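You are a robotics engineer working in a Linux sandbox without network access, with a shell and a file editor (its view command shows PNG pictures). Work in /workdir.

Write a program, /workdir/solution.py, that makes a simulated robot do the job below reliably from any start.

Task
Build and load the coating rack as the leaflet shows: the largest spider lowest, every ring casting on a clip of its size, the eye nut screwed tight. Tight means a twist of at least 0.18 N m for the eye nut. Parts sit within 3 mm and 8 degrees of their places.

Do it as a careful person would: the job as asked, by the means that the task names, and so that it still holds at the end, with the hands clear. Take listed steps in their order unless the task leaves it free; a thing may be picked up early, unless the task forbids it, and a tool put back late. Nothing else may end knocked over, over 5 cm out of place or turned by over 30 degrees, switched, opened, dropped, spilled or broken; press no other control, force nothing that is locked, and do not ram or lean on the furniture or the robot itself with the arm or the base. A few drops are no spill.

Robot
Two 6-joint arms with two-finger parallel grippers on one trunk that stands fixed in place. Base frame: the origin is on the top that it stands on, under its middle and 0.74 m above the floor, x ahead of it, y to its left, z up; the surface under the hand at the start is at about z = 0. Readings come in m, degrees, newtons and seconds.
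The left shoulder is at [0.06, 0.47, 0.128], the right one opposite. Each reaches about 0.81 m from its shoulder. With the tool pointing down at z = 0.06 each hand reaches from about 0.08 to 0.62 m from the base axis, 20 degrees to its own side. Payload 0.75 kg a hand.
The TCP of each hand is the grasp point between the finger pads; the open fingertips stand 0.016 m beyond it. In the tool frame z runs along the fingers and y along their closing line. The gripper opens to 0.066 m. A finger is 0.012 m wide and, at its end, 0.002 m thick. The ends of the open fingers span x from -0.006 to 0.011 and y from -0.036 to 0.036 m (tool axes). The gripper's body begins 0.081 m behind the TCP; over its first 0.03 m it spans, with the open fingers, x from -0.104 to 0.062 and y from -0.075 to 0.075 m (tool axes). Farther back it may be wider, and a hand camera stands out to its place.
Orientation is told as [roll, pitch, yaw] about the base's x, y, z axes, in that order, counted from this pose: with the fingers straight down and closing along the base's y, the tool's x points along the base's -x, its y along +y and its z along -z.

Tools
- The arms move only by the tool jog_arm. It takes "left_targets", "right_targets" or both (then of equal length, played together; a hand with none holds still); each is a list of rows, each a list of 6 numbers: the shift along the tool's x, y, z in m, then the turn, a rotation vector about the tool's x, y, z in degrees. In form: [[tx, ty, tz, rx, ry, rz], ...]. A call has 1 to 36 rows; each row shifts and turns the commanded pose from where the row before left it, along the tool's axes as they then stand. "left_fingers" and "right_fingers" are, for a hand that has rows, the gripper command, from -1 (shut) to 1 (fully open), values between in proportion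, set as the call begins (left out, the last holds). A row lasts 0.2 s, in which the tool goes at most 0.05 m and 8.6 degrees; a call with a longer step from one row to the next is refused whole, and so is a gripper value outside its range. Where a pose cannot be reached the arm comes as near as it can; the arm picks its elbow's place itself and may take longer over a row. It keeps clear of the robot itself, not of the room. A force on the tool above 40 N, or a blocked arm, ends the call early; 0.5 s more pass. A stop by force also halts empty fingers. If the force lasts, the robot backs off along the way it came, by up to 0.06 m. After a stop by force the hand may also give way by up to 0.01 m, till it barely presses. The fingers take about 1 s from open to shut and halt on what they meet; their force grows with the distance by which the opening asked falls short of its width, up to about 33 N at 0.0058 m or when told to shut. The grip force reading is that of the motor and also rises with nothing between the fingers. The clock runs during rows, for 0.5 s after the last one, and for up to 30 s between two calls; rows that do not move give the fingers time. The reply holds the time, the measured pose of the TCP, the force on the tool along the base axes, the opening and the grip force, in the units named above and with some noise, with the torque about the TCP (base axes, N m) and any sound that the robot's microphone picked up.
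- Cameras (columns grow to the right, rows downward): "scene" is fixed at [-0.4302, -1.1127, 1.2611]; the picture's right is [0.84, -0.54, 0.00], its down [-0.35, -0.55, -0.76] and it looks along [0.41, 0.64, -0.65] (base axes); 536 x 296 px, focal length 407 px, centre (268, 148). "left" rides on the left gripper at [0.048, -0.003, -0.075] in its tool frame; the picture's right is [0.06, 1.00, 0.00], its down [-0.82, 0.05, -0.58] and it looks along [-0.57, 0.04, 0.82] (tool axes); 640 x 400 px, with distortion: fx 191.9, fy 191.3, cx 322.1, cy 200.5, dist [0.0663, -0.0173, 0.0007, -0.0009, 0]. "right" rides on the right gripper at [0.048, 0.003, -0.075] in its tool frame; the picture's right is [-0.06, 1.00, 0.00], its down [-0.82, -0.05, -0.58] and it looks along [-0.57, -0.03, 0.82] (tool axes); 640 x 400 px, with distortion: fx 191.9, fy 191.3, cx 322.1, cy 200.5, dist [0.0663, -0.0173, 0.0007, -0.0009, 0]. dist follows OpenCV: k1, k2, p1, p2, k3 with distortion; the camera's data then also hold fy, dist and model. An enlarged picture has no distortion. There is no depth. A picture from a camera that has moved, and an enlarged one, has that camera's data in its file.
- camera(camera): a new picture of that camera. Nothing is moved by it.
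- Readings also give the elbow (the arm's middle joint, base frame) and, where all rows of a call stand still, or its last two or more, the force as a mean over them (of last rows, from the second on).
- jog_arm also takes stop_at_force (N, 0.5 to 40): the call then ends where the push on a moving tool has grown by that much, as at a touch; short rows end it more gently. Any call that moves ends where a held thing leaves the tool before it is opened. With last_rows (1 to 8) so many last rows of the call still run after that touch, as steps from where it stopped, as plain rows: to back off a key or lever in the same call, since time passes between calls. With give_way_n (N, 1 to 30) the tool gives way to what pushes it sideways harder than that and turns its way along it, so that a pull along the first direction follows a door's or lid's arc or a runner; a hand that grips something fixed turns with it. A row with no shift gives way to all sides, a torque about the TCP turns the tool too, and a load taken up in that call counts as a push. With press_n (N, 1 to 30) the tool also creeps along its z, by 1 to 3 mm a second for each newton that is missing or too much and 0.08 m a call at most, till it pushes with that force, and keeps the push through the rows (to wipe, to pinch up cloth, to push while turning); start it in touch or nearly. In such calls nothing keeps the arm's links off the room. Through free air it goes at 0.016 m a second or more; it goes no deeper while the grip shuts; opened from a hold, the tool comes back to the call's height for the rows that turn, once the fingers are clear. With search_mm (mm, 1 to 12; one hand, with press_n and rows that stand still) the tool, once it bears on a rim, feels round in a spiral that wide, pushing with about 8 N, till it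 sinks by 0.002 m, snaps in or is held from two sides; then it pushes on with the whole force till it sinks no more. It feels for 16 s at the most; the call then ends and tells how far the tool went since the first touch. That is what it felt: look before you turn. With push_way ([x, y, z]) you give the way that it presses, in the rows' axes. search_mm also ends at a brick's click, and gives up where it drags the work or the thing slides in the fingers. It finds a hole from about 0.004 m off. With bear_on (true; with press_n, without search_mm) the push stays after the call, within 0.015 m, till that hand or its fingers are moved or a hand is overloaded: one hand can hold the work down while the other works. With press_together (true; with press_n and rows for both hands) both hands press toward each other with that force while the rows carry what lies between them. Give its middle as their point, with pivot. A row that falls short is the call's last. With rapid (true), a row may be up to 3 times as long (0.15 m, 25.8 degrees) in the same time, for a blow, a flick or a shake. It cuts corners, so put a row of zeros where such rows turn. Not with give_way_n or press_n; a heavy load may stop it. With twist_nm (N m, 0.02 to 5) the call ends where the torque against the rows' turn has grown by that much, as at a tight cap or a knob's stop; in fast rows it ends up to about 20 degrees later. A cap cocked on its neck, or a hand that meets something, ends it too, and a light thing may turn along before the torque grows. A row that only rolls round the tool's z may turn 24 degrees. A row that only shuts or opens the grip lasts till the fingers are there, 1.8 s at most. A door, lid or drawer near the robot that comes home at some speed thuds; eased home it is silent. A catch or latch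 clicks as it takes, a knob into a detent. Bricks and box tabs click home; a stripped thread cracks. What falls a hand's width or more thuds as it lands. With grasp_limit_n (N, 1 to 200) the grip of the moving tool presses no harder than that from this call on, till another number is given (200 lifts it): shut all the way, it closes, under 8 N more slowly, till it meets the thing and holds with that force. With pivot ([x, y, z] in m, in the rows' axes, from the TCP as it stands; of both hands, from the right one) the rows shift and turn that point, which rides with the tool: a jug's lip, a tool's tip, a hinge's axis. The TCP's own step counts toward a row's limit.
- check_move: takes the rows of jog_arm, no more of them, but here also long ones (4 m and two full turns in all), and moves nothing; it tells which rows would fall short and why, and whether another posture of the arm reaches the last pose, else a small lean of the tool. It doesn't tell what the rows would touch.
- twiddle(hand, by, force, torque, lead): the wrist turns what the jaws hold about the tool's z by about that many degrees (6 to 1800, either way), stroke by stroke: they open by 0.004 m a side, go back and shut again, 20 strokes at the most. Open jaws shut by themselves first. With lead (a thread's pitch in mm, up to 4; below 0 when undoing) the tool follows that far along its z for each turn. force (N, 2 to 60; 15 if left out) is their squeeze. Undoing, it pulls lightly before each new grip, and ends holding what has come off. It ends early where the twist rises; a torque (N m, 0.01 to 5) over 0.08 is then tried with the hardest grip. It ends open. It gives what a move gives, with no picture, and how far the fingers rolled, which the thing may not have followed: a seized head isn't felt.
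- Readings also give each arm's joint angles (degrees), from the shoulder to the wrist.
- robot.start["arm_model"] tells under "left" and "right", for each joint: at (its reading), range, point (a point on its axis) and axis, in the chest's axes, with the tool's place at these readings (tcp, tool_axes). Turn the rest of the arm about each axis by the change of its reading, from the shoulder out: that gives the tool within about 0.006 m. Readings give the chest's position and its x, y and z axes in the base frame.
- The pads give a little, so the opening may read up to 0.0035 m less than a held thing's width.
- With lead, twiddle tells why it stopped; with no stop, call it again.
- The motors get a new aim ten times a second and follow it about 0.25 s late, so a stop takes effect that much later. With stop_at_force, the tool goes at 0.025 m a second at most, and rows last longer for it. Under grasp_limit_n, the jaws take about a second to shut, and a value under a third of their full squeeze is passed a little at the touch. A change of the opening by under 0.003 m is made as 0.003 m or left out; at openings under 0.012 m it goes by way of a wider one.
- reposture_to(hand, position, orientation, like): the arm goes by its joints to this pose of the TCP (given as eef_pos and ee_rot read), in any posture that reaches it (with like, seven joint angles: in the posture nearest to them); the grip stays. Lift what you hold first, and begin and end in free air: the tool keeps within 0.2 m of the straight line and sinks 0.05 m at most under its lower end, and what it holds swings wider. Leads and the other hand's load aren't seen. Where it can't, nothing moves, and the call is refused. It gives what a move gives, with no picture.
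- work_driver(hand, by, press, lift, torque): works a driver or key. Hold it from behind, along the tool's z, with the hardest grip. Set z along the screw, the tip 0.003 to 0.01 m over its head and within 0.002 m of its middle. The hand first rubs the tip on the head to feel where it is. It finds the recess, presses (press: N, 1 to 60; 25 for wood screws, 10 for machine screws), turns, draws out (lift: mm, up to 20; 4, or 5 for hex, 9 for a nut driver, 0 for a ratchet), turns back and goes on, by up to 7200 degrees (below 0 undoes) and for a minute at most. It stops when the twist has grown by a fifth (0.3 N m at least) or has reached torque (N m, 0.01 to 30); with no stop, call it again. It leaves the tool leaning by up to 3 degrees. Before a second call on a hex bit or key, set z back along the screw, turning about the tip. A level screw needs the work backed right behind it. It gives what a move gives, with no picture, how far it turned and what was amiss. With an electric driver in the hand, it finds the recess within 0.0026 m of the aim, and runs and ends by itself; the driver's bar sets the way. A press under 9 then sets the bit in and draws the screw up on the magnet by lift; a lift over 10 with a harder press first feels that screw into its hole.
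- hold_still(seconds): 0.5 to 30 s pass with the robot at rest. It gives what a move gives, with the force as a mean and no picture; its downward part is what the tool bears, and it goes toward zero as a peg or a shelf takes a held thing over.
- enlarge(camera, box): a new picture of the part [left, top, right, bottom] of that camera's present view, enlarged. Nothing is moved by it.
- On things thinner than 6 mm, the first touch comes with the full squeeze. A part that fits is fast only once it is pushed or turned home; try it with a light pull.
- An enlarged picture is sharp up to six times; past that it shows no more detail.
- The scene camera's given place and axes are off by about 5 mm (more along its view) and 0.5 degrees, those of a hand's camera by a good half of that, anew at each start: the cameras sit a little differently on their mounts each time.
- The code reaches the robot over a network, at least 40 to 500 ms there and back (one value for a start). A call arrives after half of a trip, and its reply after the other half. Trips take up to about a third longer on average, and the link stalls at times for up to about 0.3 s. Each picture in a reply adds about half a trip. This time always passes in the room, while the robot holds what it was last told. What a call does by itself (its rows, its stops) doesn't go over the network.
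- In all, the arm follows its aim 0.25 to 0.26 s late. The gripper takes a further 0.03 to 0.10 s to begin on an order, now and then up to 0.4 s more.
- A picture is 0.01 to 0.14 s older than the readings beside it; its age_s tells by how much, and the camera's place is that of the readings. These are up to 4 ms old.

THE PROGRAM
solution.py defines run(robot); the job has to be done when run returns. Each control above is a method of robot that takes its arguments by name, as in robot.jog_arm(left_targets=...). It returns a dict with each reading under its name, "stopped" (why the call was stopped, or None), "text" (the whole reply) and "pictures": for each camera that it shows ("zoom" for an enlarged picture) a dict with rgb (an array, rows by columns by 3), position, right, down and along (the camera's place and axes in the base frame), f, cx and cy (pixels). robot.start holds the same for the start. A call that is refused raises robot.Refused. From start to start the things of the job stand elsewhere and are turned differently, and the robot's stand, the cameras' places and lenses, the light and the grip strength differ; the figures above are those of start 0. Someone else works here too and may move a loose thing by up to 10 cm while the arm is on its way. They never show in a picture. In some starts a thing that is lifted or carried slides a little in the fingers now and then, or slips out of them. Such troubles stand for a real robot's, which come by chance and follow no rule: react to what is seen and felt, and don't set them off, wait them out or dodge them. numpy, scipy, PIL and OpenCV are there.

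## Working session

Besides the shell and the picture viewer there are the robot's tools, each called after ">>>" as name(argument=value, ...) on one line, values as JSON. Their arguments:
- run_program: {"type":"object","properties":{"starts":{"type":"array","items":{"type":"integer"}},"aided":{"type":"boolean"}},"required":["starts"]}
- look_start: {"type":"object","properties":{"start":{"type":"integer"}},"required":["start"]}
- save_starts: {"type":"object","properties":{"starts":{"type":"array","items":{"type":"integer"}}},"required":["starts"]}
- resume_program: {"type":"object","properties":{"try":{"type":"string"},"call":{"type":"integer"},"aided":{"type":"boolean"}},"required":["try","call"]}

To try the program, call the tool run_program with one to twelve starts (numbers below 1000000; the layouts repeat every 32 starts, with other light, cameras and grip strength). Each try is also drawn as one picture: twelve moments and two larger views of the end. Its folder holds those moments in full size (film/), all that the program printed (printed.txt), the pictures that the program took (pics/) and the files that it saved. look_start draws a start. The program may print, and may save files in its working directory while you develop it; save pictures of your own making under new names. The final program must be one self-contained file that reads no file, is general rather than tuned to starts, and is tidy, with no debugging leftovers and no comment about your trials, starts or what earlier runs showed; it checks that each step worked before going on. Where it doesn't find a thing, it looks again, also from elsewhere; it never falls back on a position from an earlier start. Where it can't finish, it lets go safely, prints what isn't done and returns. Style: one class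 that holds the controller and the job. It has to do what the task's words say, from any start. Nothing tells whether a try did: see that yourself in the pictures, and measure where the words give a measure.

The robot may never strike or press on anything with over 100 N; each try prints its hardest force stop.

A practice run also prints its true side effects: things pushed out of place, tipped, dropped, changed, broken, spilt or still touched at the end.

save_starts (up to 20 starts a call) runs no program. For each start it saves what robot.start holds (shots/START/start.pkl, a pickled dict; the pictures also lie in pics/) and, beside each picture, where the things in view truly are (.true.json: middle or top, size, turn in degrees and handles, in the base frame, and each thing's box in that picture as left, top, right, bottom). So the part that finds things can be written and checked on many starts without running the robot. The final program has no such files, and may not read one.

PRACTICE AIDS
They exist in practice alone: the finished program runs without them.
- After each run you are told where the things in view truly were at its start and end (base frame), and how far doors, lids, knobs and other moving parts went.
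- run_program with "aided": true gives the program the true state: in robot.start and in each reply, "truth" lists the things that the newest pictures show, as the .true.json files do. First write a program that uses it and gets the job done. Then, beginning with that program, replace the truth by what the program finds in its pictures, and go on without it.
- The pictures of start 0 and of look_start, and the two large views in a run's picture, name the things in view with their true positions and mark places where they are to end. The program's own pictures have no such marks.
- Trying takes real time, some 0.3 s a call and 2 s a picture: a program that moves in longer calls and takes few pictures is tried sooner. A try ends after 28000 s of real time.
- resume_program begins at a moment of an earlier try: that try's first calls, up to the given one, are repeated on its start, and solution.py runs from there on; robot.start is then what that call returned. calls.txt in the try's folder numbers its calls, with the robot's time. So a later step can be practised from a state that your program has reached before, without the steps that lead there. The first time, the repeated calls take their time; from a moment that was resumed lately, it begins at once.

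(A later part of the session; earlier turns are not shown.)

View /workdir/view/m0.png

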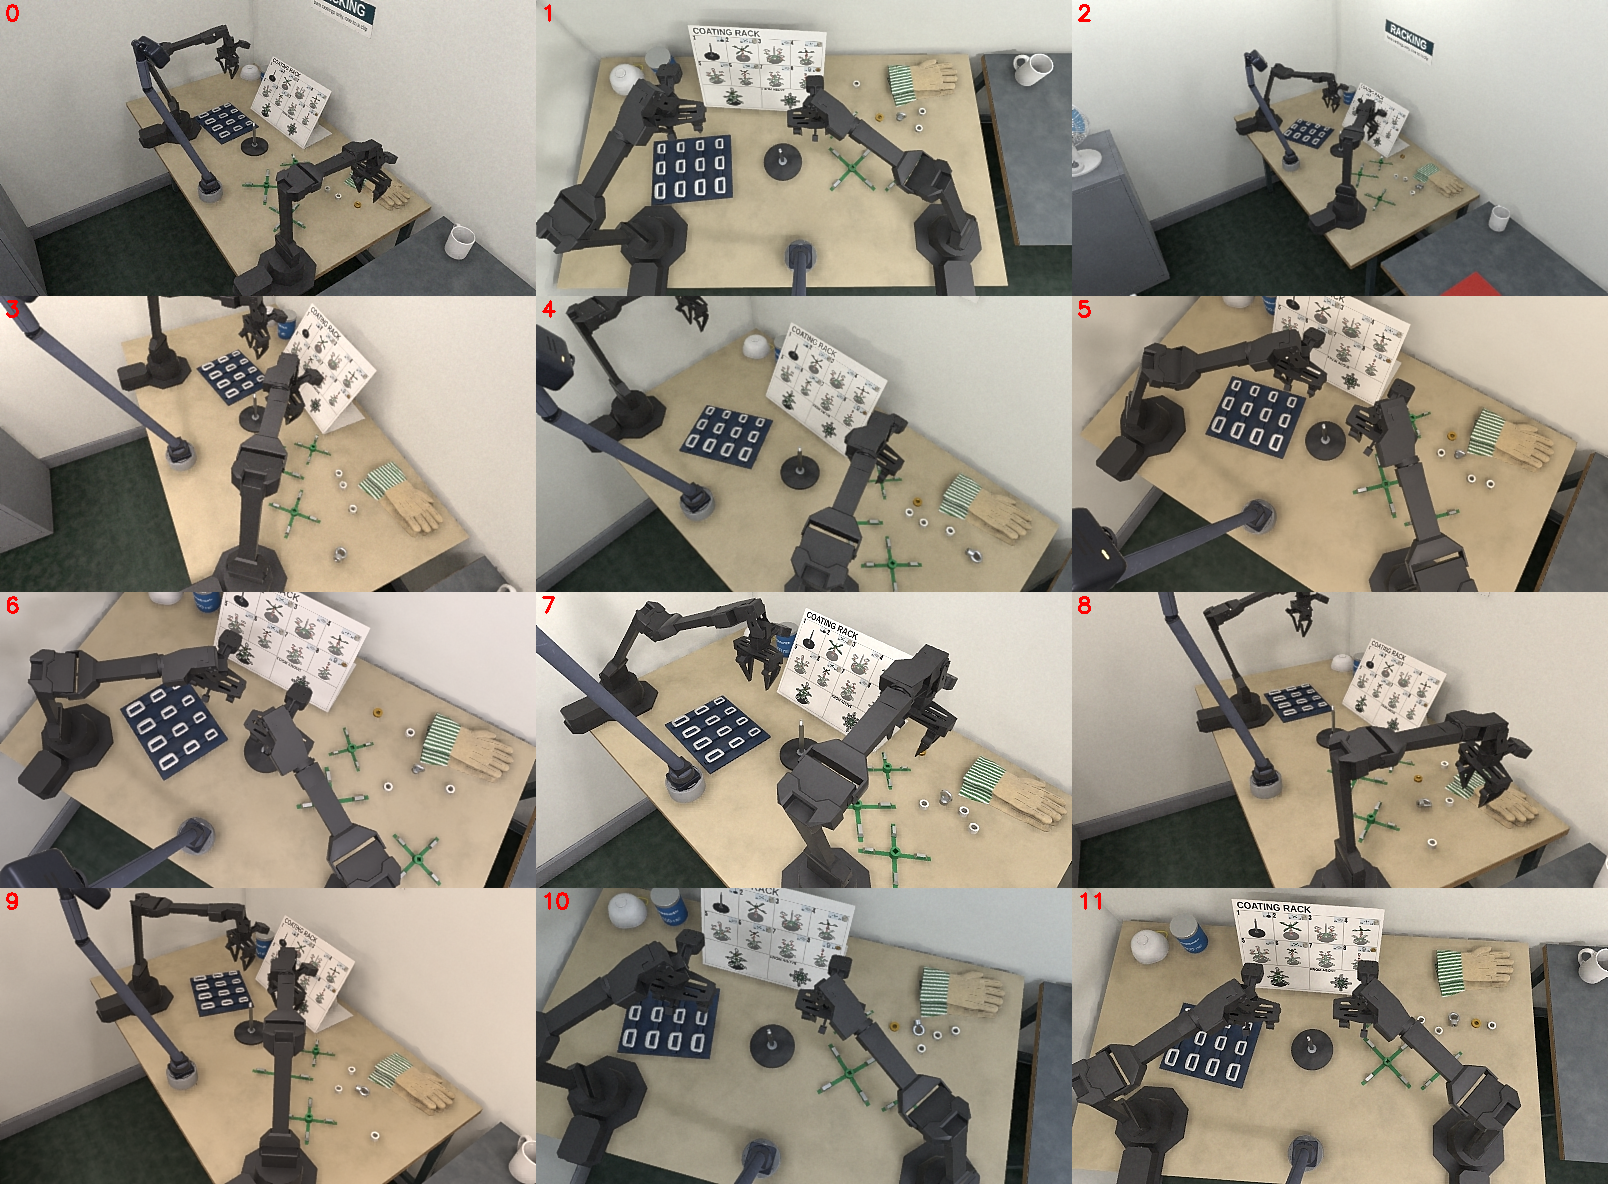

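```bash
cd /workdir; cat > dev/truth.py <<'E'
import json,glob
for s in range(32):
    T={}
    for f in glob.glob(f'shots/{s}/pics/*.true.json'):
        for t in json.load(open(f))['things']:
            T[(t['name'],tuple(t['centre']))]=t
    L=sorted(T.values(),key=lambda t:t['name'])
    out=[]
    rings=[t for t in L if 'ring' in t['name']]
    import numpy as np
    if rings:
        c=np.array([t['centre'] for t in rings])
        out.append(f"rings{len(rings)} x{c[:,0].min():.2f}..{c[:,0].max():.2f} y{c[:,1].min():.2f}..{c[:,1].max():.2f} yaw{rings[0]['yaw']:.0f}")
    for t in L:
        if 'ring' in t['name']: continue
        out.append(f"{t['name'][:2]}{t['name'].split()[-1][:3]} {t['centre'][0]:.2f},{t['centre'][1]:.2f}"+(f" s{t['size'][0]}" if 'spider' in t['name'] else (f" h{t['size'][2]}")))
    print(s,' | '.join(out))
E
python3 dev/truth.py
```

```text
0 rings10 x0.21..0.36 y0.30..0.51 yaw5 | laspi 0.22,-0.09 s0.209 | mespi 0.20,-0.27 s0.174 | smspi 0.41,-0.04 s0.14 | spspa 0.45,-0.17 h0.016 | spspa 0.42,-0.25 h0.016 | spspa 0.43,-0.30 h0.016
1 rings10 x0.21..0.36 y0.27..0.48 yaw5 | laspi 0.28,-0.17 s0.209 | mespi 0.27,-0.35 s0.174 | smspi 0.45,-0.15 s0.14 | spspa 0.60,-0.21 h0.016 | spspa 0.43,-0.42 h0.016 | spspa 0.49,-0.43 h0.016
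2 rings8 x0.22..0.34 y0.10..0.34 yaw31 | brcol 0.58,-0.28 h0.01 | eynut 0.49,-0.53 h0.049 | laspi 0.28,-0.28 s0.209 | mespi 0.26,-0.49 s0.174 | smspi 0.44,-0.26 s0.14 | spspa 0.44,-0.40 h0.016 | spspa 0.47,-0.45 h0.016 | spspa 0.43,-0.55 h0.016
3 rings10 x0.23..0.39 y0.21..0.43 yaw11 | laspi 0.28,-0.17 s0.209 | mespi 0.27,-0.34 s0.174 | smspi 0.45,-0.15 s0.14 | spspa 0.47,-0.28 h0.016 | spspa 0.46,-0.33 h0.016 | spspa 0.45,-0.41 h0.016
4 rings10 x0.13..0.29 y0.04..0.28 yaw28 | laspi 0.28,-0.38 s0.209 | mespi 0.27,-0.55 s0.174 | smspi 0.47,-0.35 s0.14 | spspa 0.44,-0.49 h0.016 | spspa 0.44,-0.54 h0.016 | spspa 0.47,-0.61 h0.016
5 rings10 x0.17..0.33 y0.09..0.32 yaw13 | laspi 0.28,-0.28 s0.209 | mespi 0.27,-0.45 s0.174 | smspi 0.52,-0.24 s0.14 | spspa 0.44,-0.49 h0.016 | spspa 0.46,-0.38 h0.016 | spspa 0.45,-0.55 h0.016
6 rings10 x0.14..0.35 y0.15..0.37 yaw-25 | laspi 0.28,-0.28 s0.209 | mespi 0.25,-0.55 s0.174 | smspi 0.45,-0.26 s0.14 | spspa 0.40,-0.40 h0.016 | spspa 0.48,-0.55 h0.016 | spspa 0.58,-0.38 h0.016
7 rings10 x0.12..0.27 y0.03..0.23 yaw-3 | laspi 0.28,-0.38 s0.209 | mespi 0.24,-0.53 s0.174 | smspi 0.45,-0.35 s0.14 | spspa 0.41,-0.50 h0.016 | spspa 0.47,-0.59 h0.016 | spspa 0.44,-0.63 h0.016
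8 rings10 x0.22..0.36 y0.39..0.59 yaw0 | laspi 0.28,-0.07 s0.209 | mespi 0.23,-0.27 s0.174 | smspi 0.45,-0.06 s0.14 | spspa 0.58,-0.16 h0.016 | spspa 0.33,-0.42 h0.016 | spspa 0.48,-0.31 h0.016
9 rings10 x0.24..0.44 y0.25..0.46 yaw-18 | laspi 0.28,-0.17 s0.209 | mespi 0.24,-0.37 s0.174 | smspi 0.45,-0.15 s0.14 | spspa 0.49,-0.29 h0.016 | spspa 0.40,-0.33 h0.016 | spspa 0.37,-0.53 h0.016
10 rings10 x0.23..0.38 y0.27..0.49 yaw10 | laspi 0.28,-0.17 s0.209 | mespi 0.27,-0.35 s0.174 | smspi 0.45,-0.15 s0.14 | spspa 0.49,-0.45 h0.016 | spspa 0.46,-0.40 h0.016 | spspa 0.41,-0.36 h0.016
11 rings10 x0.22..0.40 y0.23..0.44 yaw-10 | laspi 0.28,-0.23 s0.209 | mespi 0.27,-0.40 s0.174 | smspi 0.45,-0.20 s0.14 | spspa 0.43,-0.33 h0.016 | spspa 0.40,-0.38 h0.016 | spspa 0.42,-0.55 h0.016
12 rings10 x0.20..0.36 y0.33..0.54 yaw-6 | laspi 0.28,-0.07 s0.209 | mespi 0.24,-0.28 s0.174 | smspi 0.44,-0.06 s0.14 | spspa 0.48,-0.34 h0.016 | spspa 0.40,-0.35 h0.016 | spspa 0.67,-0.12 h0.016
13 rings10 x0.13..0.34 y0.09..0.30 yaw-21 | laspi 0.28,-0.37 s0.209 | mespi 0.28,-0.57 s0.174 | smspi 0.45,-0.35 s0.14 | spspa 0.44,-0.16 h0.016 | spspa 0.46,-0.54 h0.016 | spspa 0.46,-0.71 h0.016
14 rings10 x0.18..0.36 y0.11..0.31 yaw-8 | laspi 0.27,-0.27 s0.209 | mespi 0.25,-0.56 s0.174 | smspi 0.45,-0.26 s0.14 | spspa 0.46,0.01 h0.016 | spspa 0.46,-0.44 h0.016 | spspa 0.40,-0.46 h0.016
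15 rings10 x0.26..0.41 y0.17..0.36 yaw0 | laspi 0.28,-0.23 s0.209 | mespi 0.24,-0.44 s0.174 | smspi 0.45,-0.20 s0.14 | spspa 0.41,0.03 h0.016 | spspa 0.59,-0.20 h0.016 | spspa 0.48,-0.40 h0.016
16 rings10 x0.20..0.42 y0.35..0.56 yaw-29 | laspi 0.28,-0.07 s0.209 | mespi 0.21,-0.26 s0.174 | smspi 0.45,-0.06 s0.14 | spspa 0.39,-0.18 h0.016 | spspa 0.44,-0.26 h0.016 | spspa 0.39,-0.29 h0.016
17 rings10 x0.22..0.37 y0.35..0.55 yaw4 | laspi 0.28,-0.07 s0.209 | mespi 0.24,-0.27 s0.174 | smspi 0.45,-0.06 s0.14 | spspa 0.40,-0.20 h0.016 | spspa 0.48,-0.28 h0.016 | spspa 0.40,-0.36 h0.016
18 rings10 x0.22..0.41 y0.30..0.52 yaw-26 | laspi 0.23,-0.18 s0.209 | mespi 0.27,-0.34 s0.174 | smspi 0.45,-0.15 s0.14 | spspa 0.47,-0.29 h0.016 | spspa 0.40,-0.30 h0.016 | spspa 0.42,-0.41 h0.016
19 rings11 x0.22..0.41 y0.36..0.60 yaw23 | laspi 0.28,-0.07 s0.209 | mespi 0.14,-0.26 s0.174 | smspi 0.45,-0.06 s0.14 | spspa 0.39,-0.35 h0.016 | spspa 0.38,-0.26 h0.016
20 rings10 x0.24..0.40 y0.20..0.43 yaw13 | laspi 0.28,-0.23 s0.209 | mespi 0.27,-0.40 s0.174 | smspi 0.45,-0.20 s0.14 | spspa 0.40,-0.34 h0.016 | spspa 0.46,-0.41 h0.016 | spspa 0.46,-0.45 h0.016
21 rings10 x0.27..0.42 y0.33..0.54 yaw8 | laspi 0.28,-0.07 s0.209 | mespi 0.21,-0.26 s0.174 | smspi 0.45,-0.06 s0.14 | spspa 0.42,-0.19 h0.016 | spspa 0.48,-0.34 h0.016 | spspa 0.38,-0.28 h0.016
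22 rings10 x0.26..0.41 y0.17..0.37 yaw2 | laspi 0.28,-0.23 s0.209 | mespi 0.26,-0.44 s0.174 | smspi 0.45,-0.20 s0.14 | spspa 0.42,-0.34 h0.016 | spspa 0.47,-0.50 h0.016 | spspa 0.41,-0.48 h0.016
23 rings10 x0.21..0.36 y0.20..0.40 yaw1 | laspi 0.28,-0.17 s0.209 | mespi 0.24,-0.32 s0.174 | smspi 0.45,-0.15 s0.14 | spspa 0.41,-0.29 h0.016 | spspa 0.64,-0.23 h0.016 | spspa 0.47,-0.44 h0.016
24 rings10 x0.11..0.33 y0.13..0.34 yaw-25 | laspi 0.28,-0.28 s0.209 | mespi 0.27,-0.45 s0.174 | smspi 0.45,-0.26 s0.14 | spspa 0.40,-0.39 h0.016 | spspa 0.50,-0.38 h0.016 | spspa 0.48,-0.55 h0.016
25 rings10 x0.18..0.41 y0.24..0.45 yaw-32 | laspi 0.28,-0.20 s0.209 | mespi 0.27,-0.34 s0.174 | smspi 0.39,-0.13 s0.14 | spspa 0.47,-0.27 h0.016 | spspa 0.56,-0.20 h0.016 | spspa 0.44,-0.39 h0.016
26 rings11 x0.22..0.43 y0.23..0.44 yaw-24 | laspi 0.28,-0.17 s0.209 | mespi 0.27,-0.34 s0.174 | smspi 0.45,-0.15 s0.14 | spspa 0.52,-0.28 h0.016 | spspa 0.42,-0.47 h0.016
27 rings11 x0.16..0.33 y0.09..0.29 yaw-8 | laspi 0.28,-0.38 s0.209 | mespi 0.24,-0.59 s0.174 | smspi 0.45,-0.35 s0.14 | spspa 0.49,-0.57 h0.016 | spspa 0.40,-0.53 h0.016
28 rings10 x0.16..0.31 y0.10..0.32 yaw9 | laspi 0.28,-0.28 s0.209 | mespi 0.27,-0.45 s0.174 | smspi 0.45,-0.26 s0.14 | spspa 0.43,-0.38 h0.016 | spspa 0.43,-0.49 h0.016 | spspa 0.49,-0.53 h0.016
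29 rings10 x0.26..0.41 y0.29..0.51 yaw9 | laspi 0.28,-0.17 s0.209 | mespi 0.25,-0.37 s0.174 | smspi 0.45,-0.15 s0.14 | spspa 0.57,-0.28 h0.016 | spspa 0.49,-0.33 h0.016 | spspa 0.42,-0.45 h0.016
30 rings10 x0.21..0.37 y0.38..0.60 yaw14 | laspi 0.28,-0.07 s0.209 | mespi 0.21,-0.27 s0.174 | smspi 0.45,-0.06 s0.14 | spspa 0.42,-0.19 h0.016 | spspa 0.43,-0.36 h0.016 | spspa 0.37,-0.36 h0.016
31 rings10 x0.27..0.42 y0.34..0.54 yaw6 | laspi 0.28,-0.07 s0.209 | mespi 0.20,-0.28 s0.174 | smspi 0.59,-0.07 s0.14 | spspa 0.47,-0.05 h0.016 | spspa 0.39,-0.25 h0.016 | spspa 0.41,-0.29 h0.016
```

```bash
cd /workdir; cat > solution.py <<'E'
import numpy as np, cv2
from scipy.spatial.transform import Rotation as Rot
R0=np.diag([-1.,1.,-1.])
def Rof(rpy): return Rot.from_euler('xyz',rpy,degrees=True).as_matrix()@R0
def run(robot):
    r=robot.enlarge(camera='scene',box=[155,5,295,110])
    print(r['text']); print({k:(v['rgb'].shape,v['f'],v['cx'],v['cy']) for k,v in r['pictures'].items()})
    r=robot.enlarge(camera='scene',box=[155,15,225,65])
    r=robot.enlarge(camera='scene',box=[220,15,290,65])
    r=robot.enlarge(camera='scene',box=[155,60,225,110])
    r=robot.enlarge(camera='scene',box=[220,60,290,110])
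    r=robot.jog_arm(left_targets=[[0,0,-0.02,0,0,0]])
    print(r['text']); print(r.keys(), r['pictures'].keys())
    print(r.get('truth'))
    r=robot.camera(camera='left')
    print(r['text']); print(r.keys())
    r=robot.enlarge(camera='left',box=[220,100,420,300])
    print({k:{a:b for a,b in v.items() if a!='rgb'} for k,v in r['pictures'].items()},r['pictures']['zoom']['rgb'].shape)
    r=robot.check_move(left_targets=[[0.3,0,0,0,0,0],[0.3,0,0,0,0,0]])
    print(r)
    print([a for a in dir(robot)])
E
```

```text
(no output)
```

>>> run_program(starts=[11], aided=true)

```text
start 11: the program ran to its end; ended at 2 s after 9 calls; force stops 0; side effects: none; picture: runs/004_start11/film.png
truly, at the start (base frame, m): spacer middle [0.427, -0.327, 0.008], turned -91.0 degrees; large spider middle [0.285, -0.225, 0.01], turned -45.0 degrees; large ring casting middle [0.255, 0.439, 0.023], turned -10.0 degrees; large ring casting middle [0.243, 0.374, 0.023], turned -10.0 degrees; large ring casting middle [0.232, 0.309, 0.023], turned -10.0 degrees; large ring casting middle [0.221, 0.244, 0.023], turned -10.0 degrees; spacer middle [0.395, -0.383, 0.008], turned -90.0 degrees; medium spider middle [0.27, -0.395, 0.01], turned -45.0 degrees; medium ring casting middle [0.332, 0.426, 0.023], turned -10.0 degrees; medium ring casting middle [0.32, 0.361, 0.023], turned -10.0 degrees; medium ring casting middle [0.309, 0.296, 0.023], turned -10.0 degrees; medium ring casting middle [0.298, 0.231, 0.023], turned -10.0 degrees; spacer middle [0.422, -0.55, 0.008], turned 75.0 degrees; small spider middle [0.445, -0.205, 0.01], turned -45.0 degrees; small ring casting middle [0.399, 0.414, 0.023], turned -10.0 degrees; small ring casting middle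 [0.387, 0.349, 0.023], turned -10.0 degrees
truly, at the end (base frame, m): spacer middle [0.427, -0.327, 0.008], turned -91.0 degrees; large spider middle [0.285, -0.225, 0.01], turned -45.0 degrees; large ring casting middle [0.255, 0.439, 0.023], turned -10.0 degrees; large ring casting middle [0.243, 0.374, 0.023], turned -10.0 degrees; large ring casting middle [0.232, 0.309, 0.023], turned -10.0 degrees; large ring casting middle [0.221, 0.244, 0.023], turned -10.0 degrees; spacer middle [0.395, -0.383, 0.008], turned -90.0 degrees; medium spider middle [0.27, -0.395, 0.01], turned -45.0 degrees; medium ring casting middle [0.332, 0.426, 0.023], turned -10.0 degrees; medium ring casting middle [0.32, 0.361, 0.023], turned -10.0 degrees; medium ring casting middle [0.309, 0.296, 0.023], turned -10.0 degrees; medium ring casting middle [0.298, 0.231, 0.023], turned -10.0 degrees; spacer middle [0.422, -0.55, 0.008], turned 75.0 degrees; small spider middle [0.445, -0.205, 0.01], turned -45.0 degrees; small ring casting middle [0.399, 0.414, 0.023], turned -10.0 degrees; small ring casting middle [0.387, 0.349, 0.023], turned -10.0 degrees
'centre': [0.255, 0.439, 0.023], 'size': [0.054, 0.035, 0.005], 'yaw': -10.0, 'tilt': 0, 'foot_top_z': [0.02, 0.025]}, {'name': 'large ring casting', 'centre': [0.243, 0.374, 0.023], 'size': [0.054, 0.035, 0.005], 'yaw': -10.0, 'tilt': 0, 'foot_top_z': [0.02, 0.025]}, {'name': 'large ring casting', 'centre': [0.232, 0.309, 0.023], 'size': [0.054, 0.035, 0.005], 'yaw': -10.0, 'tilt': 0, 'foot_top_z': [0.02, 0.025]}, {'name': 'large ring casting', 'centre': [0.221, 0.244, 0.023], 'size': [0.054, 0.035, 0.005], 'yaw': -10.0, 'tilt': 0, 'foot_top_z': [0.02, 0.025]}, {'name': 'spacer', 'centre': [0.395, -0.383, 0.008], 'size': [0.022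, 0.022, 0.016], 'yaw': -90.0, 'tilt': 0, 'foot_top_z': [0.0, 0.016]}, {'name': 'medium spider', 'centre': [0.27, -0.395, 0.01], 'size': [0.174, 0.174, 0.02], 'yaw': -45.0, 'tilt': 0, 'foot_top_z': [0.0, 0.02]}, {'name': 'medium ring casting', 'centre': [0.332, 0.426, 0.023], 'size': [0.045, 0.031, 0.005], 'yaw': -10.0, 'tilt': 0, 'foot_top_z': [0.02, 0.025]}, {'name': 'medium ring casting', 'centre': [0.32, 0.361, 0.023], 'size': [0.045, 0.031, 0.005], 'yaw': -10.0, 'tilt': 0, 'foot_top_z': [0.02, 0.025]}, {'name': 'medium ring casting', 'centre': [0.309, 0.296, 0.023], 'size': [0.045, 0.031, 0.005], 'yaw': -10.0, 'tilt': 0, 'foot_top_z': [0.02, 0.025]}, {'name': 'medium ring casting', 'centre': [0.298, 0.231, 0.023], 'size': [0.045, 0.031, 0.005], 'yaw': -10.0, 'tilt': 0, 'foot_top_z': [0.02, 0.025]}, {'name': 'spacer', 'centre': [0.422, -0.55, 0.008], 'size': [0.022, 0.022, 0.016], 'yaw': 75.0, 'tilt': 0, 'foot_top_z': [0.0, 0.016]}, {'name': 'small spider', 'centre': [0.445, -0.205, 0.01], 'size': [0.14, 0.14, 0.02], 'yaw': -45.0, 'tilt': 0, 'foot_top_z': [0.0, 0.02]}, {'name': 'small ring casting', 'centre': [0.399, 0.414, 0.023], 'size': [0.035, 0.027, 0.005], 'yaw': -10.0, 'tilt': 0, 'foot_top_z': [0.02, 0.025]}, {'name': 'small ring casting', 'centre': [0.387, 0.349, 0.023], 'size': [0.035, 0.027, 0.005], 'yaw': -10.0, 'tilt': 0, 'foot_top_z': [0.02, 0.025]}], 'pictures': {}}
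['Refused', '__class__', '__delattr__', '__dict__', '__dir__', '__doc__', '__eq__', '__firstlineno__', '__format__', '__ge__', '__getattr__', '__getattribute__', '__getstate__', '__gt__', '__hash__', '__init__', '__init_subclass__', '__le__', '__lt__', '__module__', '__ne__', '__new__', '__reduce__', '__reduce_ex__', '__repr__', '__setattr__', '__sizeof__', '__static_attributes__', '__str__', '__subclasshook__', '__weakref__', '_answer', '_n', 'start']
```

```bash
cd /workdir; ls -R runs/004_start11; cut -c1-700 runs/004_start11/printed.txt; cat runs/004_start11/calls.txt
```

```text
runs/004_start11:
calls.txt
film
film.png
pics
printed.txt
solution.py

runs/004_start11/film:
00_0s.png
01_0s.png
02_0s.png
03_0s.png
04_0s.png
05_0s.png
06_2s.png
07_2s.png
08_2s.png
09_2s.png
10_2s.png
11_2s.png

runs/004_start11/pics:
000_left.json
000_left.png
000_right.json
000_right.png
000_scene.json
000_scene.png
001_zoom.json
001_zoom.png
002_zoom.json
002_zoom.png
003_zoom.json
003_zoom.png
004_zoom.json
004_zoom.png
005_zoom.json
005_zoom.png
007_left.json
007_left.png
008_zoom.json
008_zoom.png
2.82 times; it has an f, cx and cy of its own
{'zoom': ((296, 536, 3), 1075.1, 389.2, 403.1)}
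time_s: 1.8
left_eef_pos: [0.3224, 0.1414, 0.2344]
left_ee_rot: [0.5, 0.6, -0.3]
left_wrist_force: [-2.1, 1.6, -1.8]
left_torque: [-0.03, -0.02, -0.01]
left_gripper_width: 0.0659
left_finger_force: 0.0
left_joint angles: [51.3, 12.8, 0.0, 72.1, 0.1, 95.9, 51.0]
left_elbow: [0.1379, 0.3732, 0.407]
right_eef_pos: [0.325, -0.1367, 0.2609]
right_ee_rot: [-0.6, 0.4, 0.2]
right_wrist_force: [0.7, 1.6, 2.2]
right_torque: [-0.03, 0.03, 0.0]
right_gripper_width: 0.0659
right_finger_force: 0.1
right_joint angles: [51.5, 14.8, 0.0, 64.1, 0.0, 101.9, 51.2]
right_elbow: [0.1439, -0.365, 0.4029]
left joints allow a turn about the tool's z of: [220.0, -120.0]
chest position: [-0.0001, -0.0, 0.1279]
chest axes: [[1.0, 0.0, 0.0], [0.0, 1.0, 0.0], [0.0, 0.0, 1.0]]
dict_keys(['stopped', 'text', 'time_s', 'left_eef_pos', 'left_ee_rot', 'left_wrist_force', 'left_torque', 'left_gripper_width', 'left_finger_force', 'left_joint angles', 'left_elbow', 'right_eef_pos', 'right_ee_rot', 'right_wrist_force', 'right_torque', 'right_gripper_width', 'right_finger_force', 'right_joint angles', 'right_elbow', "left joints allow a turn about the tool's z of", 'chest position', 'chest axes', 'truth', 'pictures']) dict_keys([])
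[{'name': 'spacer', 'centre': [0.427, -0.327, 0.008], 'size': [0.022, 0.022, 0.016], 'yaw': -91.0, 'tilt': 0, 'foot_top_z': [0.0, 0.016]}, {'name': 'large spider', 'centre': [0.285, -0.225, 0.01], 'size': [0.209, 0.209, 0.02], 'yaw': -45.0, 'tilt': 0, 'foot_top_z': [0.0, 0.02]}, {'name': 'large ring casting', 'centre': [0.255, 0.439, 0.023], 'size': [0.054, 0.035, 0.005], 'yaw': -10.0, 'tilt': 0, 'foot_top_z': [0.02, 0.025]}, {'name': 'large ring casting', 'centre': [0.243, 0.374, 0.023], 'size': [0.054, 0.035, 0.005], 'yaw': -10.0, 'tilt': 0, 'foot_top_z': [0.02, 0.025]}, {'name': 'large ring casting', 'centre': [0.232, 0.309, 0.023], 'size': [0.054, 0.035, 0.005], 'yaw': -10.0, 'tilt': 0, 
taken
dict_keys(['stopped', 'text', 'taken', 'truth', 'pictures'])
{'zoom': {'position': array([0.2753, 0.1388, 0.3112]), 'right': array([-0.0545,  0.9985,  0.0106]), 'down': array([0.8233, 0.0388, 0.5664]), 'along': array([ 0.5651,  0.0396, -0.8241]), 'f': 385.8, 'cx': 323.7, 'cy': 199.5, 'age_s': 0.046}} (397, 640, 3)
{'stopped': None, 'text': 'every row is in reach', 'every row is in reach': '', 'truth': [{'name': 'spacer', 'centre': [0.427, -0.327, 0.008], 'size': [0.022, 0.022, 0.016], 'yaw': -91.0, 'tilt': 0, 'foot_top_z': [0.0, 0.016]}, {'name': 'large spider', 'centre': [0.285, -0.225, 0.01], 'size': [0.209, 0.209, 0.02], 'yaw': -45.0, 'tilt': 0, 'foot_top_z': [0.0, 0.02]}, {'name': 'large ring casting', 'centre': [0.255, 0.439, 0.023], 'size': [0.054, 0.035, 0.005], 'yaw': -10.0, 'tilt': 0, 'foot_top_z': [0.02, 0.025]}, {'name': 'large ring casting', 'centre': [0.243, 0.374, 0.023], 'size': [0.054, 0.035, 0.005], 'yaw': -10.0, 'tilt': 0, 'foot_top_z': [0.02, 0.025]}, {'name': 'large ring casting', 
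['Refused', '__class__', '__delattr__', '__dict__', '__dir__', '__doc__', '__eq__', '__firstlineno__', '__format__', '__ge__', '__getattr__', '__getattribute__', '__getstate__', '__gt__', '__hash__', '__init__', '__init_subclass__', '__le__', '__lt__', '__module__', '__ne__', '__new__', '__reduce__', '__reduce_ex__', '__repr__', '__setattr__', '__sizeof__', '__static_attributes__', '__str__', '__subclasshook__', '__weakref__', '_answer', '_n', 'start']
1 0.1 s enlarge
2 0.3 s enlarge
3 0.5 s enlarge
4 0.7 s enlarge
5 0.9 s enlarge
6 1.8 s jog_arm
7 1.9 s camera
8 2.1 s enlarge
9 2.3 s check_move
```

```bash
cd /workdir; python3 -c "
import cv2,numpy as np
p='runs/004_start11/pics/'
a=[cv2.imread(p+f'00{i}_zoom.png') for i in range(1,6)]
print([x.shape for x in a])
cv2.imwrite('view/a.png',cv2.resize(a[0],None,fx=2.5,fy=2.5,interpolation=cv2.INTER_CUBIC))
cv2.imwrite('view/b.png',cv2.resize(np.vstack([np.hstack(a[1:3]),np.hstack(a[3:5])]),None,fx=1.5,fy=1.5,interpolation=cv2.INTER_CUBIC))
"
```

```text
[(296, 536, 3), (296, 536, 3), (296, 536, 3), (296, 536, 3), (296, 536, 3)]
```

View /workdir/view/b.png

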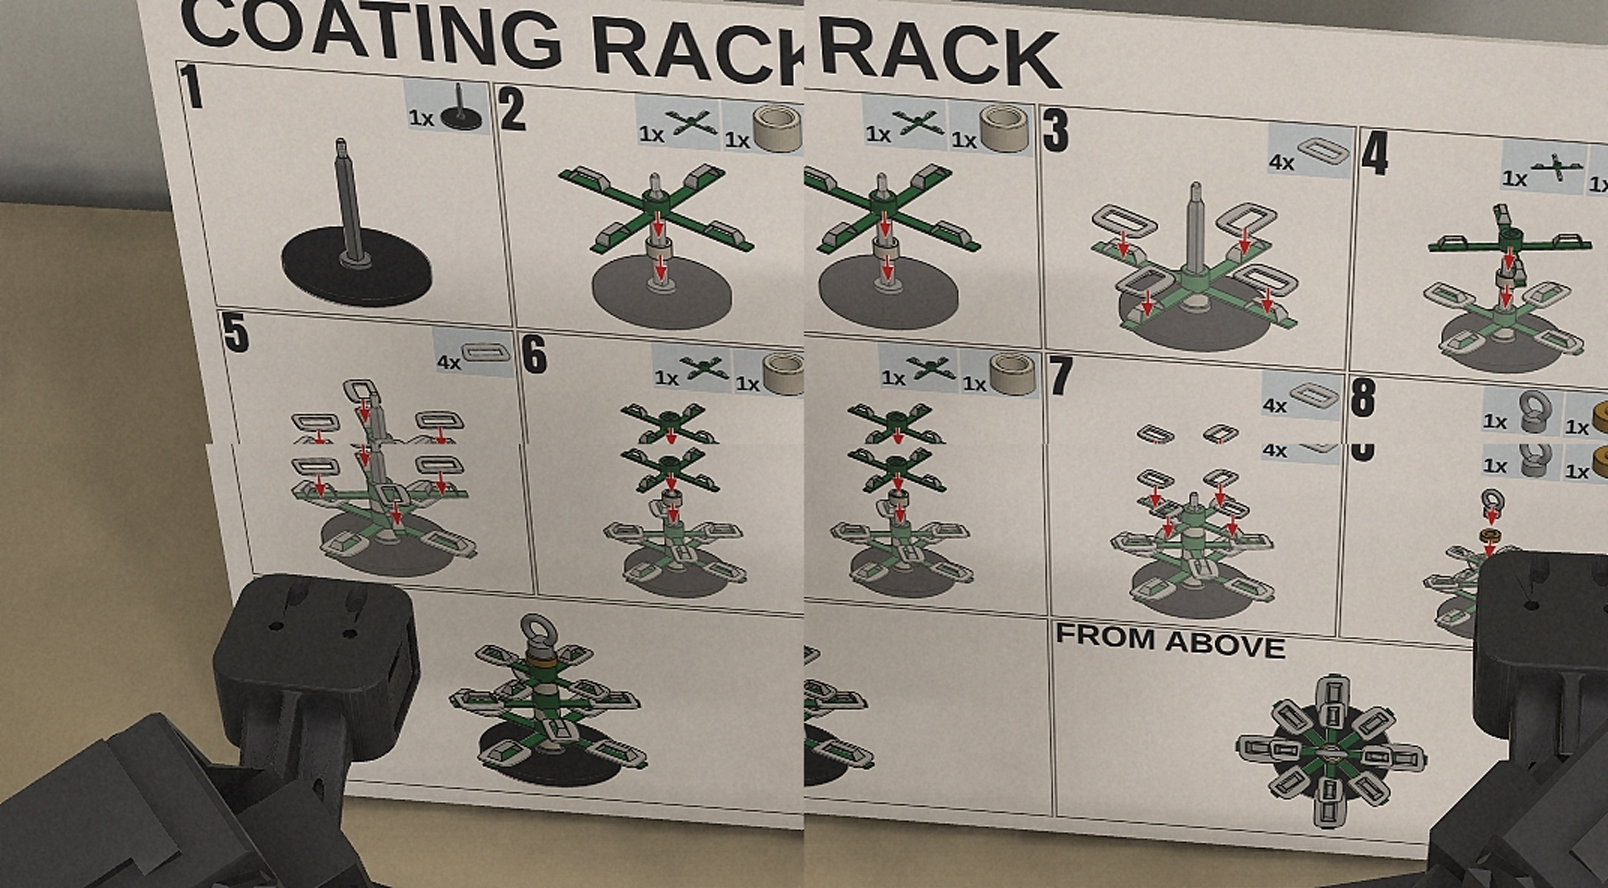

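View /workdir/runs/004_start11/film.png

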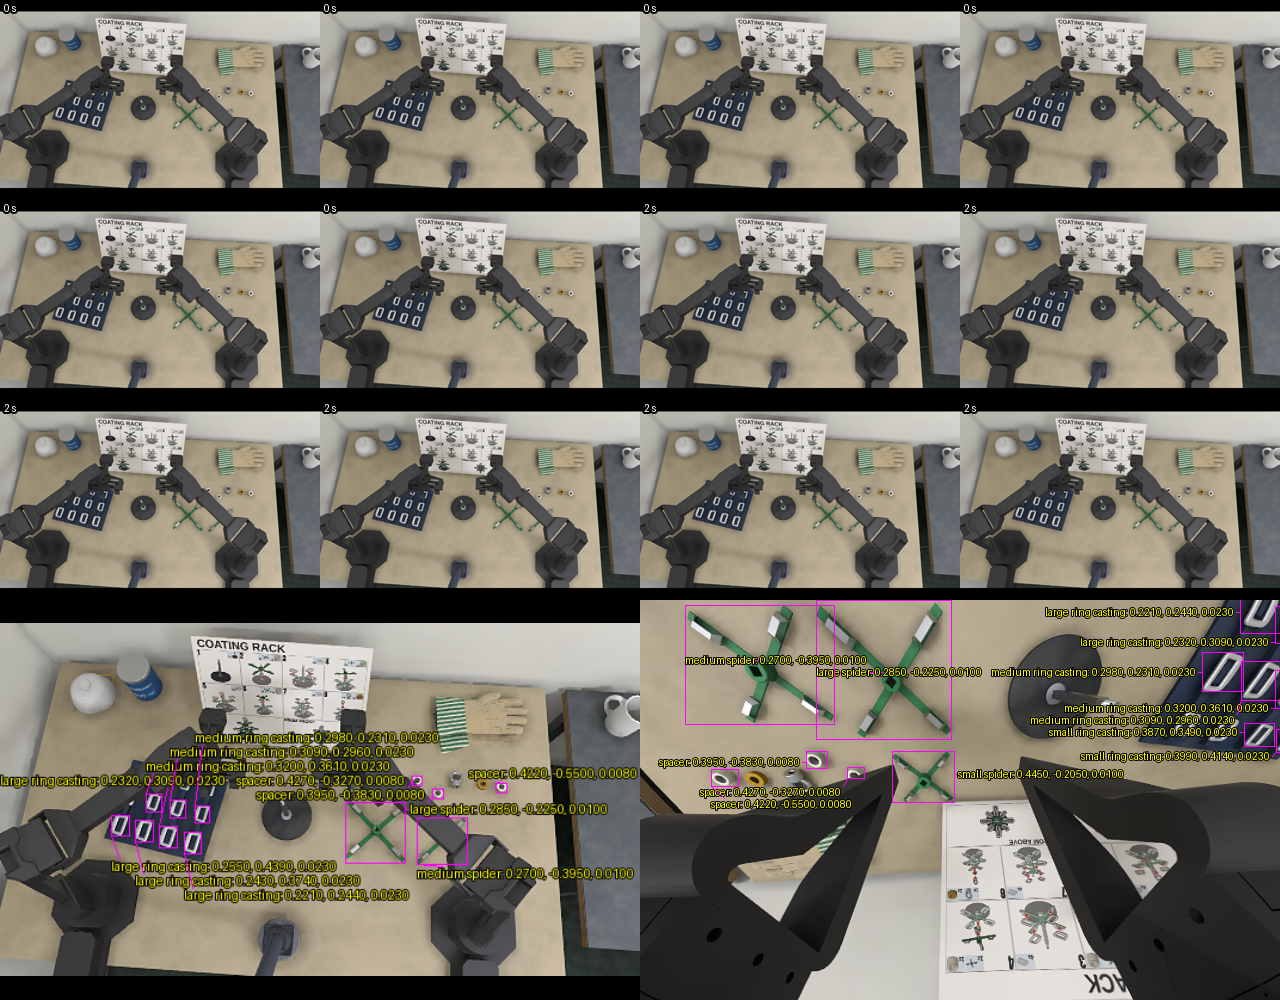

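```bash
cd /workdir; grep -h -o '{"name": "\(brass\|eye\)[^}]*}' shots/2/pics/*scene.true.json; cat shots/*/pics/*.true.json | grep -o '"name": "[^"]*"' | sort | uniq -c
cat > dev/base.py <<'E'
import numpy as np, cv2
from scipy.spatial.transform import Rotation as Rot
R0=np.diag([-1.,1.,-1.])
def Rof(rpy): return Rot.from_euler('xyz',rpy,degrees=True).as_matrix()@R0
class B:
    def __init__(s,robot):
        s.r=robot; s.last=robot.start
        s.cmd={h:s.pose(h) for h in ('left','right')}
    def pose(s,h): return np.array(s.last[h+'_eef_pos']),Rof(s.last[h+'_ee_rot'])
    def go(s,h,p,rpy,step=0.03,**kw):
        p0,Ra=s.cmd[h]; p=np.array(p,float); Rb=Rof(rpy)
        rv=Rot.from_matrix(Ra.T@Rb).as_rotvec()
        n=int(max(1,np.ceil(np.linalg.norm(p-p0)/step),np.ceil(np.degrees(np.linalg.norm(rv))/8)))
        rows=[];Rc=Ra
        for i in range(n):
            rows.append(list(Rc.T@(p-p0)/n)+list(np.degrees(rv)/n)); Rc=Rc@Rot.from_rotvec(rv/n).as_matrix()
        s.last=s.r.jog_arm(**{h+'_targets':[[float(v) for v in r] for r in rows]},**kw)
        s.cmd[h]=(p,Rb)
        print(h,'cmd',np.round(p,4),rpy,'got',s.last[h+'_eef_pos'],s.last[h+'_ee_rot'],s.last[h+'_wrist_force'],s.last['stopped'],s.last['time_s'])
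        return s.last
E
cat dev/base.py > solution.py; cat >> solution.py <<'E'
def run(robot):
    b=B(robot)
    def shot(h):
        robot.camera(camera=h); robot.enlarge(camera=h,box=[200,50,440,200])
    b.go('left',[0.30,0.33,0.12],[0,0,0]); shot('left')
    b.go('left',[0.28,0.33,0.06],[0,0,0]); shot('left')
    b.go('left',[0.28,0.40,0.2],[0,0,0]);
    b.go('right',[0.32,-0.22,0.12],[0,0,0]); shot('right')
    b.go('right',[0.30,-0.225,0.05],[0,0,0]); shot('right')
    b.go('right',[0.29,-0.395,0.06],[0,0,0]); shot('right')
    b.go('right',[0.46,-0.205,0.06],[0,0,0]); shot('right')
    b.go('right',[0.46,-0.205,0.1],[0,0,0]);
    b.go('right',[0.45,-0.46,0.08],[0,0,0]); shot('right')
    b.go('right',[0.35,-0.3,0.22],[0,0,0]); 
    b.go('right',[0.30,-0.03,0.2],[0,0,0]); shot('right')
    b.go('right',[0.25,-0.3,0.22],[0,0,0]); 
    for box in ([255,125,345,175],[340,130,430,180],[400,90,490,140],[150,120,240,170],[235,5,325,55],[290,10,380,60],[235,50,325,100],[290,50,380,100]):
        robot.enlarge(camera='scene',box=box)
E
```

```text
{"name": "brass collar", "centre": [0.582, -0.282, 0.005], "size": [0.026, 0.026, 0.01], "yaw": -172.0, "tilt": 0, "foot_top_z": [0.0, 0.01]}
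{"name": "eye nut", "centre": [0.494, -0.531, 0.008], "size": [0.04, 0.022, 0.049], "yaw": 85.0, "tilt": 103, "foot_top_z": [-0.008, 0.025], "box": [343, 184, 352, 189]}
      3 "name": "brass collar"
      3 "name": "eye nut"
    375 "name": "large ring casting"
     96 "name": "large spider"
    381 "name": "medium ring casting"
     96 "name": "medium spider"
    207 "name": "small ring casting"
     96 "name": "small spider"
    279 "name": "spacer"
```

>>> run_program(starts=[11])

```text
start 11: the program ran to its end; ended at 29 s after 36 calls; force stops 0; side effects: none; picture: runs/005_start11/film.png
truly, at the start (base frame, m): spacer middle [0.427, -0.327, 0.008], turned -91.0 degrees; large spider middle [0.285, -0.225, 0.01], turned -45.0 degrees; large ring casting middle [0.255, 0.439, 0.023], turned -10.0 degrees; large ring casting middle [0.243, 0.374, 0.023], turned -10.0 degrees; large ring casting middle [0.232, 0.309, 0.023], turned -10.0 degrees; large ring casting middle [0.221, 0.244, 0.023], turned -10.0 degrees; spacer middle [0.395, -0.383, 0.008], turned -90.0 degrees; medium spider middle [0.27, -0.395, 0.01], turned -45.0 degrees; medium ring casting middle [0.332, 0.426, 0.023], turned -10.0 degrees; medium ring casting middle [0.32, 0.361, 0.023], turned -10.0 degrees; medium ring casting middle [0.309, 0.296, 0.023], turned -10.0 degrees; medium ring casting middle [0.298, 0.231, 0.023], turned -10.0 degrees; spacer middle [0.422, -0.55, 0.008], turned 75.0 degrees; small spider middle [0.445, -0.205, 0.01], turned -45.0 degrees; small ring casting middle [0.399, 0.414, 0.023], turned -10.0 degrees; small ring casting middle [0.387, 0.349, 0.023], turned -10.0 degrees
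truly, at the end (base frame, m): spacer middle [0.427, -0.327, 0.008], turned -91.0 degrees; large spider middle [0.222, -0.152, 0.01], turned -46.0 degrees; large ring casting middle [0.255, 0.439, 0.023], turned -10.0 degrees; large ring casting middle [0.243, 0.374, 0.023], turned -10.0 degrees; large ring casting middle [0.232, 0.309, 0.023], turned -10.0 degrees; large ring casting middle [0.221, 0.244, 0.023], turned -10.0 degrees; spacer middle [0.395, -0.383, 0.008], turned -90.0 degrees; medium spider middle [0.27, -0.395, 0.01], turned -45.0 degrees; medium ring casting middle [0.332, 0.426, 0.023], turned -10.0 degrees; medium ring casting middle [0.32, 0.361, 0.023], turned -10.0 degrees; medium ring casting middle [0.309, 0.296, 0.023], turned -10.0 degrees; medium ring casting middle [0.298, 0.231, 0.023], turned -10.0 degrees; spacer middle [0.422, -0.55, 0.008], turned 75.0 degrees; small spider middle [0.445, -0.205, 0.01], turned -45.0 degrees; small ring casting middle [0.399, 0.414, 0.023], turned -10.0 degrees; small ring casting middle [0.387, 0.349, 0.023], turned -10.0 degrees
left cmd [0.3  0.33 0.12] [0, 0, 0] got [0.2998, 0.3278, 0.1194] [-0.2, 0.2, 0.0] [1.2, -1.4, -0.5] None 2.2
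left cmd [0.28 0.33 0.06] [0, 0, 0] got [0.2813, 0.3289, 0.0631] [-0.7, -0.4, 0.0] [0.6, -0.1, 1.1] None 3.9
left cmd [0.28 0.4  0.2 ] [0, 0, 0] got [0.2784, 0.4005, 0.1937] [-0.3, 0.6, 0.1] [-0.5, 0.2, -1.4] None 6.1
right cmd [ 0.32 -0.22  0.12] [0, 0, 0] got [0.3203, -0.2184, 0.1193] [-0.3, 0.2, 0.0] [1.6, 1.7, 0.6] None 7.9
right cmd [ 0.3   -0.225  0.05 ] [0, 0, 0] got [0.3031, -0.2249, 0.0561] [0.6, -0.6, 0.0] [1.0, 0.4, -0.2] None 9.6
right cmd [ 0.29  -0.395  0.06 ] [0, 0, 0] got [0.2919, -0.3915, 0.0603] [0.6, -0.3, 0.0] [2.4, 0.0, 0.0] None 11.9
right cmd [ 0.46  -0.205  0.06 ] [0, 0, 0] got [0.4589, -0.2055, 0.0607] [0.4, 0.1, 0.0] [-2.2, -1.6, -1.0] None 14.7
right cmd [ 0.46  -0.205  0.1  ] [0, 0, 0] got [0.4584, -0.2056, 0.088] [-0.4, 1.3, 0.0] [0.0, -0.4, -1.0] None 16.1
right cmd [ 0.45 -0.46  0.08] [0, 0, 0] got [0.4504, -0.4577, 0.0739] [0.7, 0.9, -0.1] [3.8, -0.1, -0.5] None 18.6
right cmd [ 0.35 -0.3   0.22] [0, 0, 0] got [0.3491, -0.3003, 0.2134] [0.1, 0.9, 0.0] [0.2, 0.0, -2.1] None 21.3
right cmd [ 0.3  -0.03  0.2 ] [0, 0, 0] got [0.2993, -0.0312, 0.2004] [0.0, -0.2, 0.1] [-2.2, -3.4, -2.0] None 23.9
right cmd [ 0.25 -0.3   0.22] [0, 0, 0] got [0.251, -0.2978, 0.2207] [0.4, -0.4, 0.0] [1.2, 1.7, -0.5] None 27.0
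```

```bash
cd /workdir; cat > dev/sheet.py <<'E'
import sys,cv2,numpy as np,glob,os
# usage: sheet.py out cols scale files...
out=sys.argv[1]; cols=int(sys.argv[2]); sc=float(sys.argv[3]); fs=sys.argv[4:]
ims=[]
for f in fs:
    im=cv2.imread(f); 
    im=cv2.resize(im,None,fx=sc,fy=sc,interpolation=cv2.INTER_CUBIC if sc>1 else cv2.INTER_AREA)
    cv2.putText(im,os.path.basename(f),(4,14),0,0.5,(0,0,255),1); ims.append(im)
H=max(i.shape[0] for i in ims); W=max(i.shape[1] for i in ims)
ims=[cv2.copyMakeBorder(i,0,H-i.shape[0],0,W-i.shape[1],0) for i in ims]
while len(ims)%cols: ims.append(ims[0]*0)
cv2.imwrite(out,np.vstack([np.hstack(ims[i:i+cols]) for i in range(0,len(ims),cols)]))
E
cd runs/005_start11/pics; ls *.png | tr '\n' ' '; python3 /workdir/dev/sheet.py /workdir/view/a.png 2 1 $(ls *.png | sed -n 4,11p);  python3 /workdir/dev/sheet.py /workdir/view/b.png 2 1 $(ls *.png | sed -n 12,19p); python3 /workdir/dev/sheet.py /workdir/view/c.png 3 1 $(ls *.png | sed -n 20,27p)
```

```text
000_left.png 000_right.png 000_scene.png 002_left.png 003_zoom.png 005_left.png 006_zoom.png 010_right.png 011_zoom.png 013_right.png 014_zoom.png 017_right.png 018_zoom.png 020_right.png 021_zoom.png 025_right.png 026_zoom.png 030_right.png 031_zoom.png 033_zoom.png 034_zoom.png 035_zoom.png 036_zoom.png 037_zoom.png 038_zoom.png 039_zoom.png 040_zoom.png 
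```

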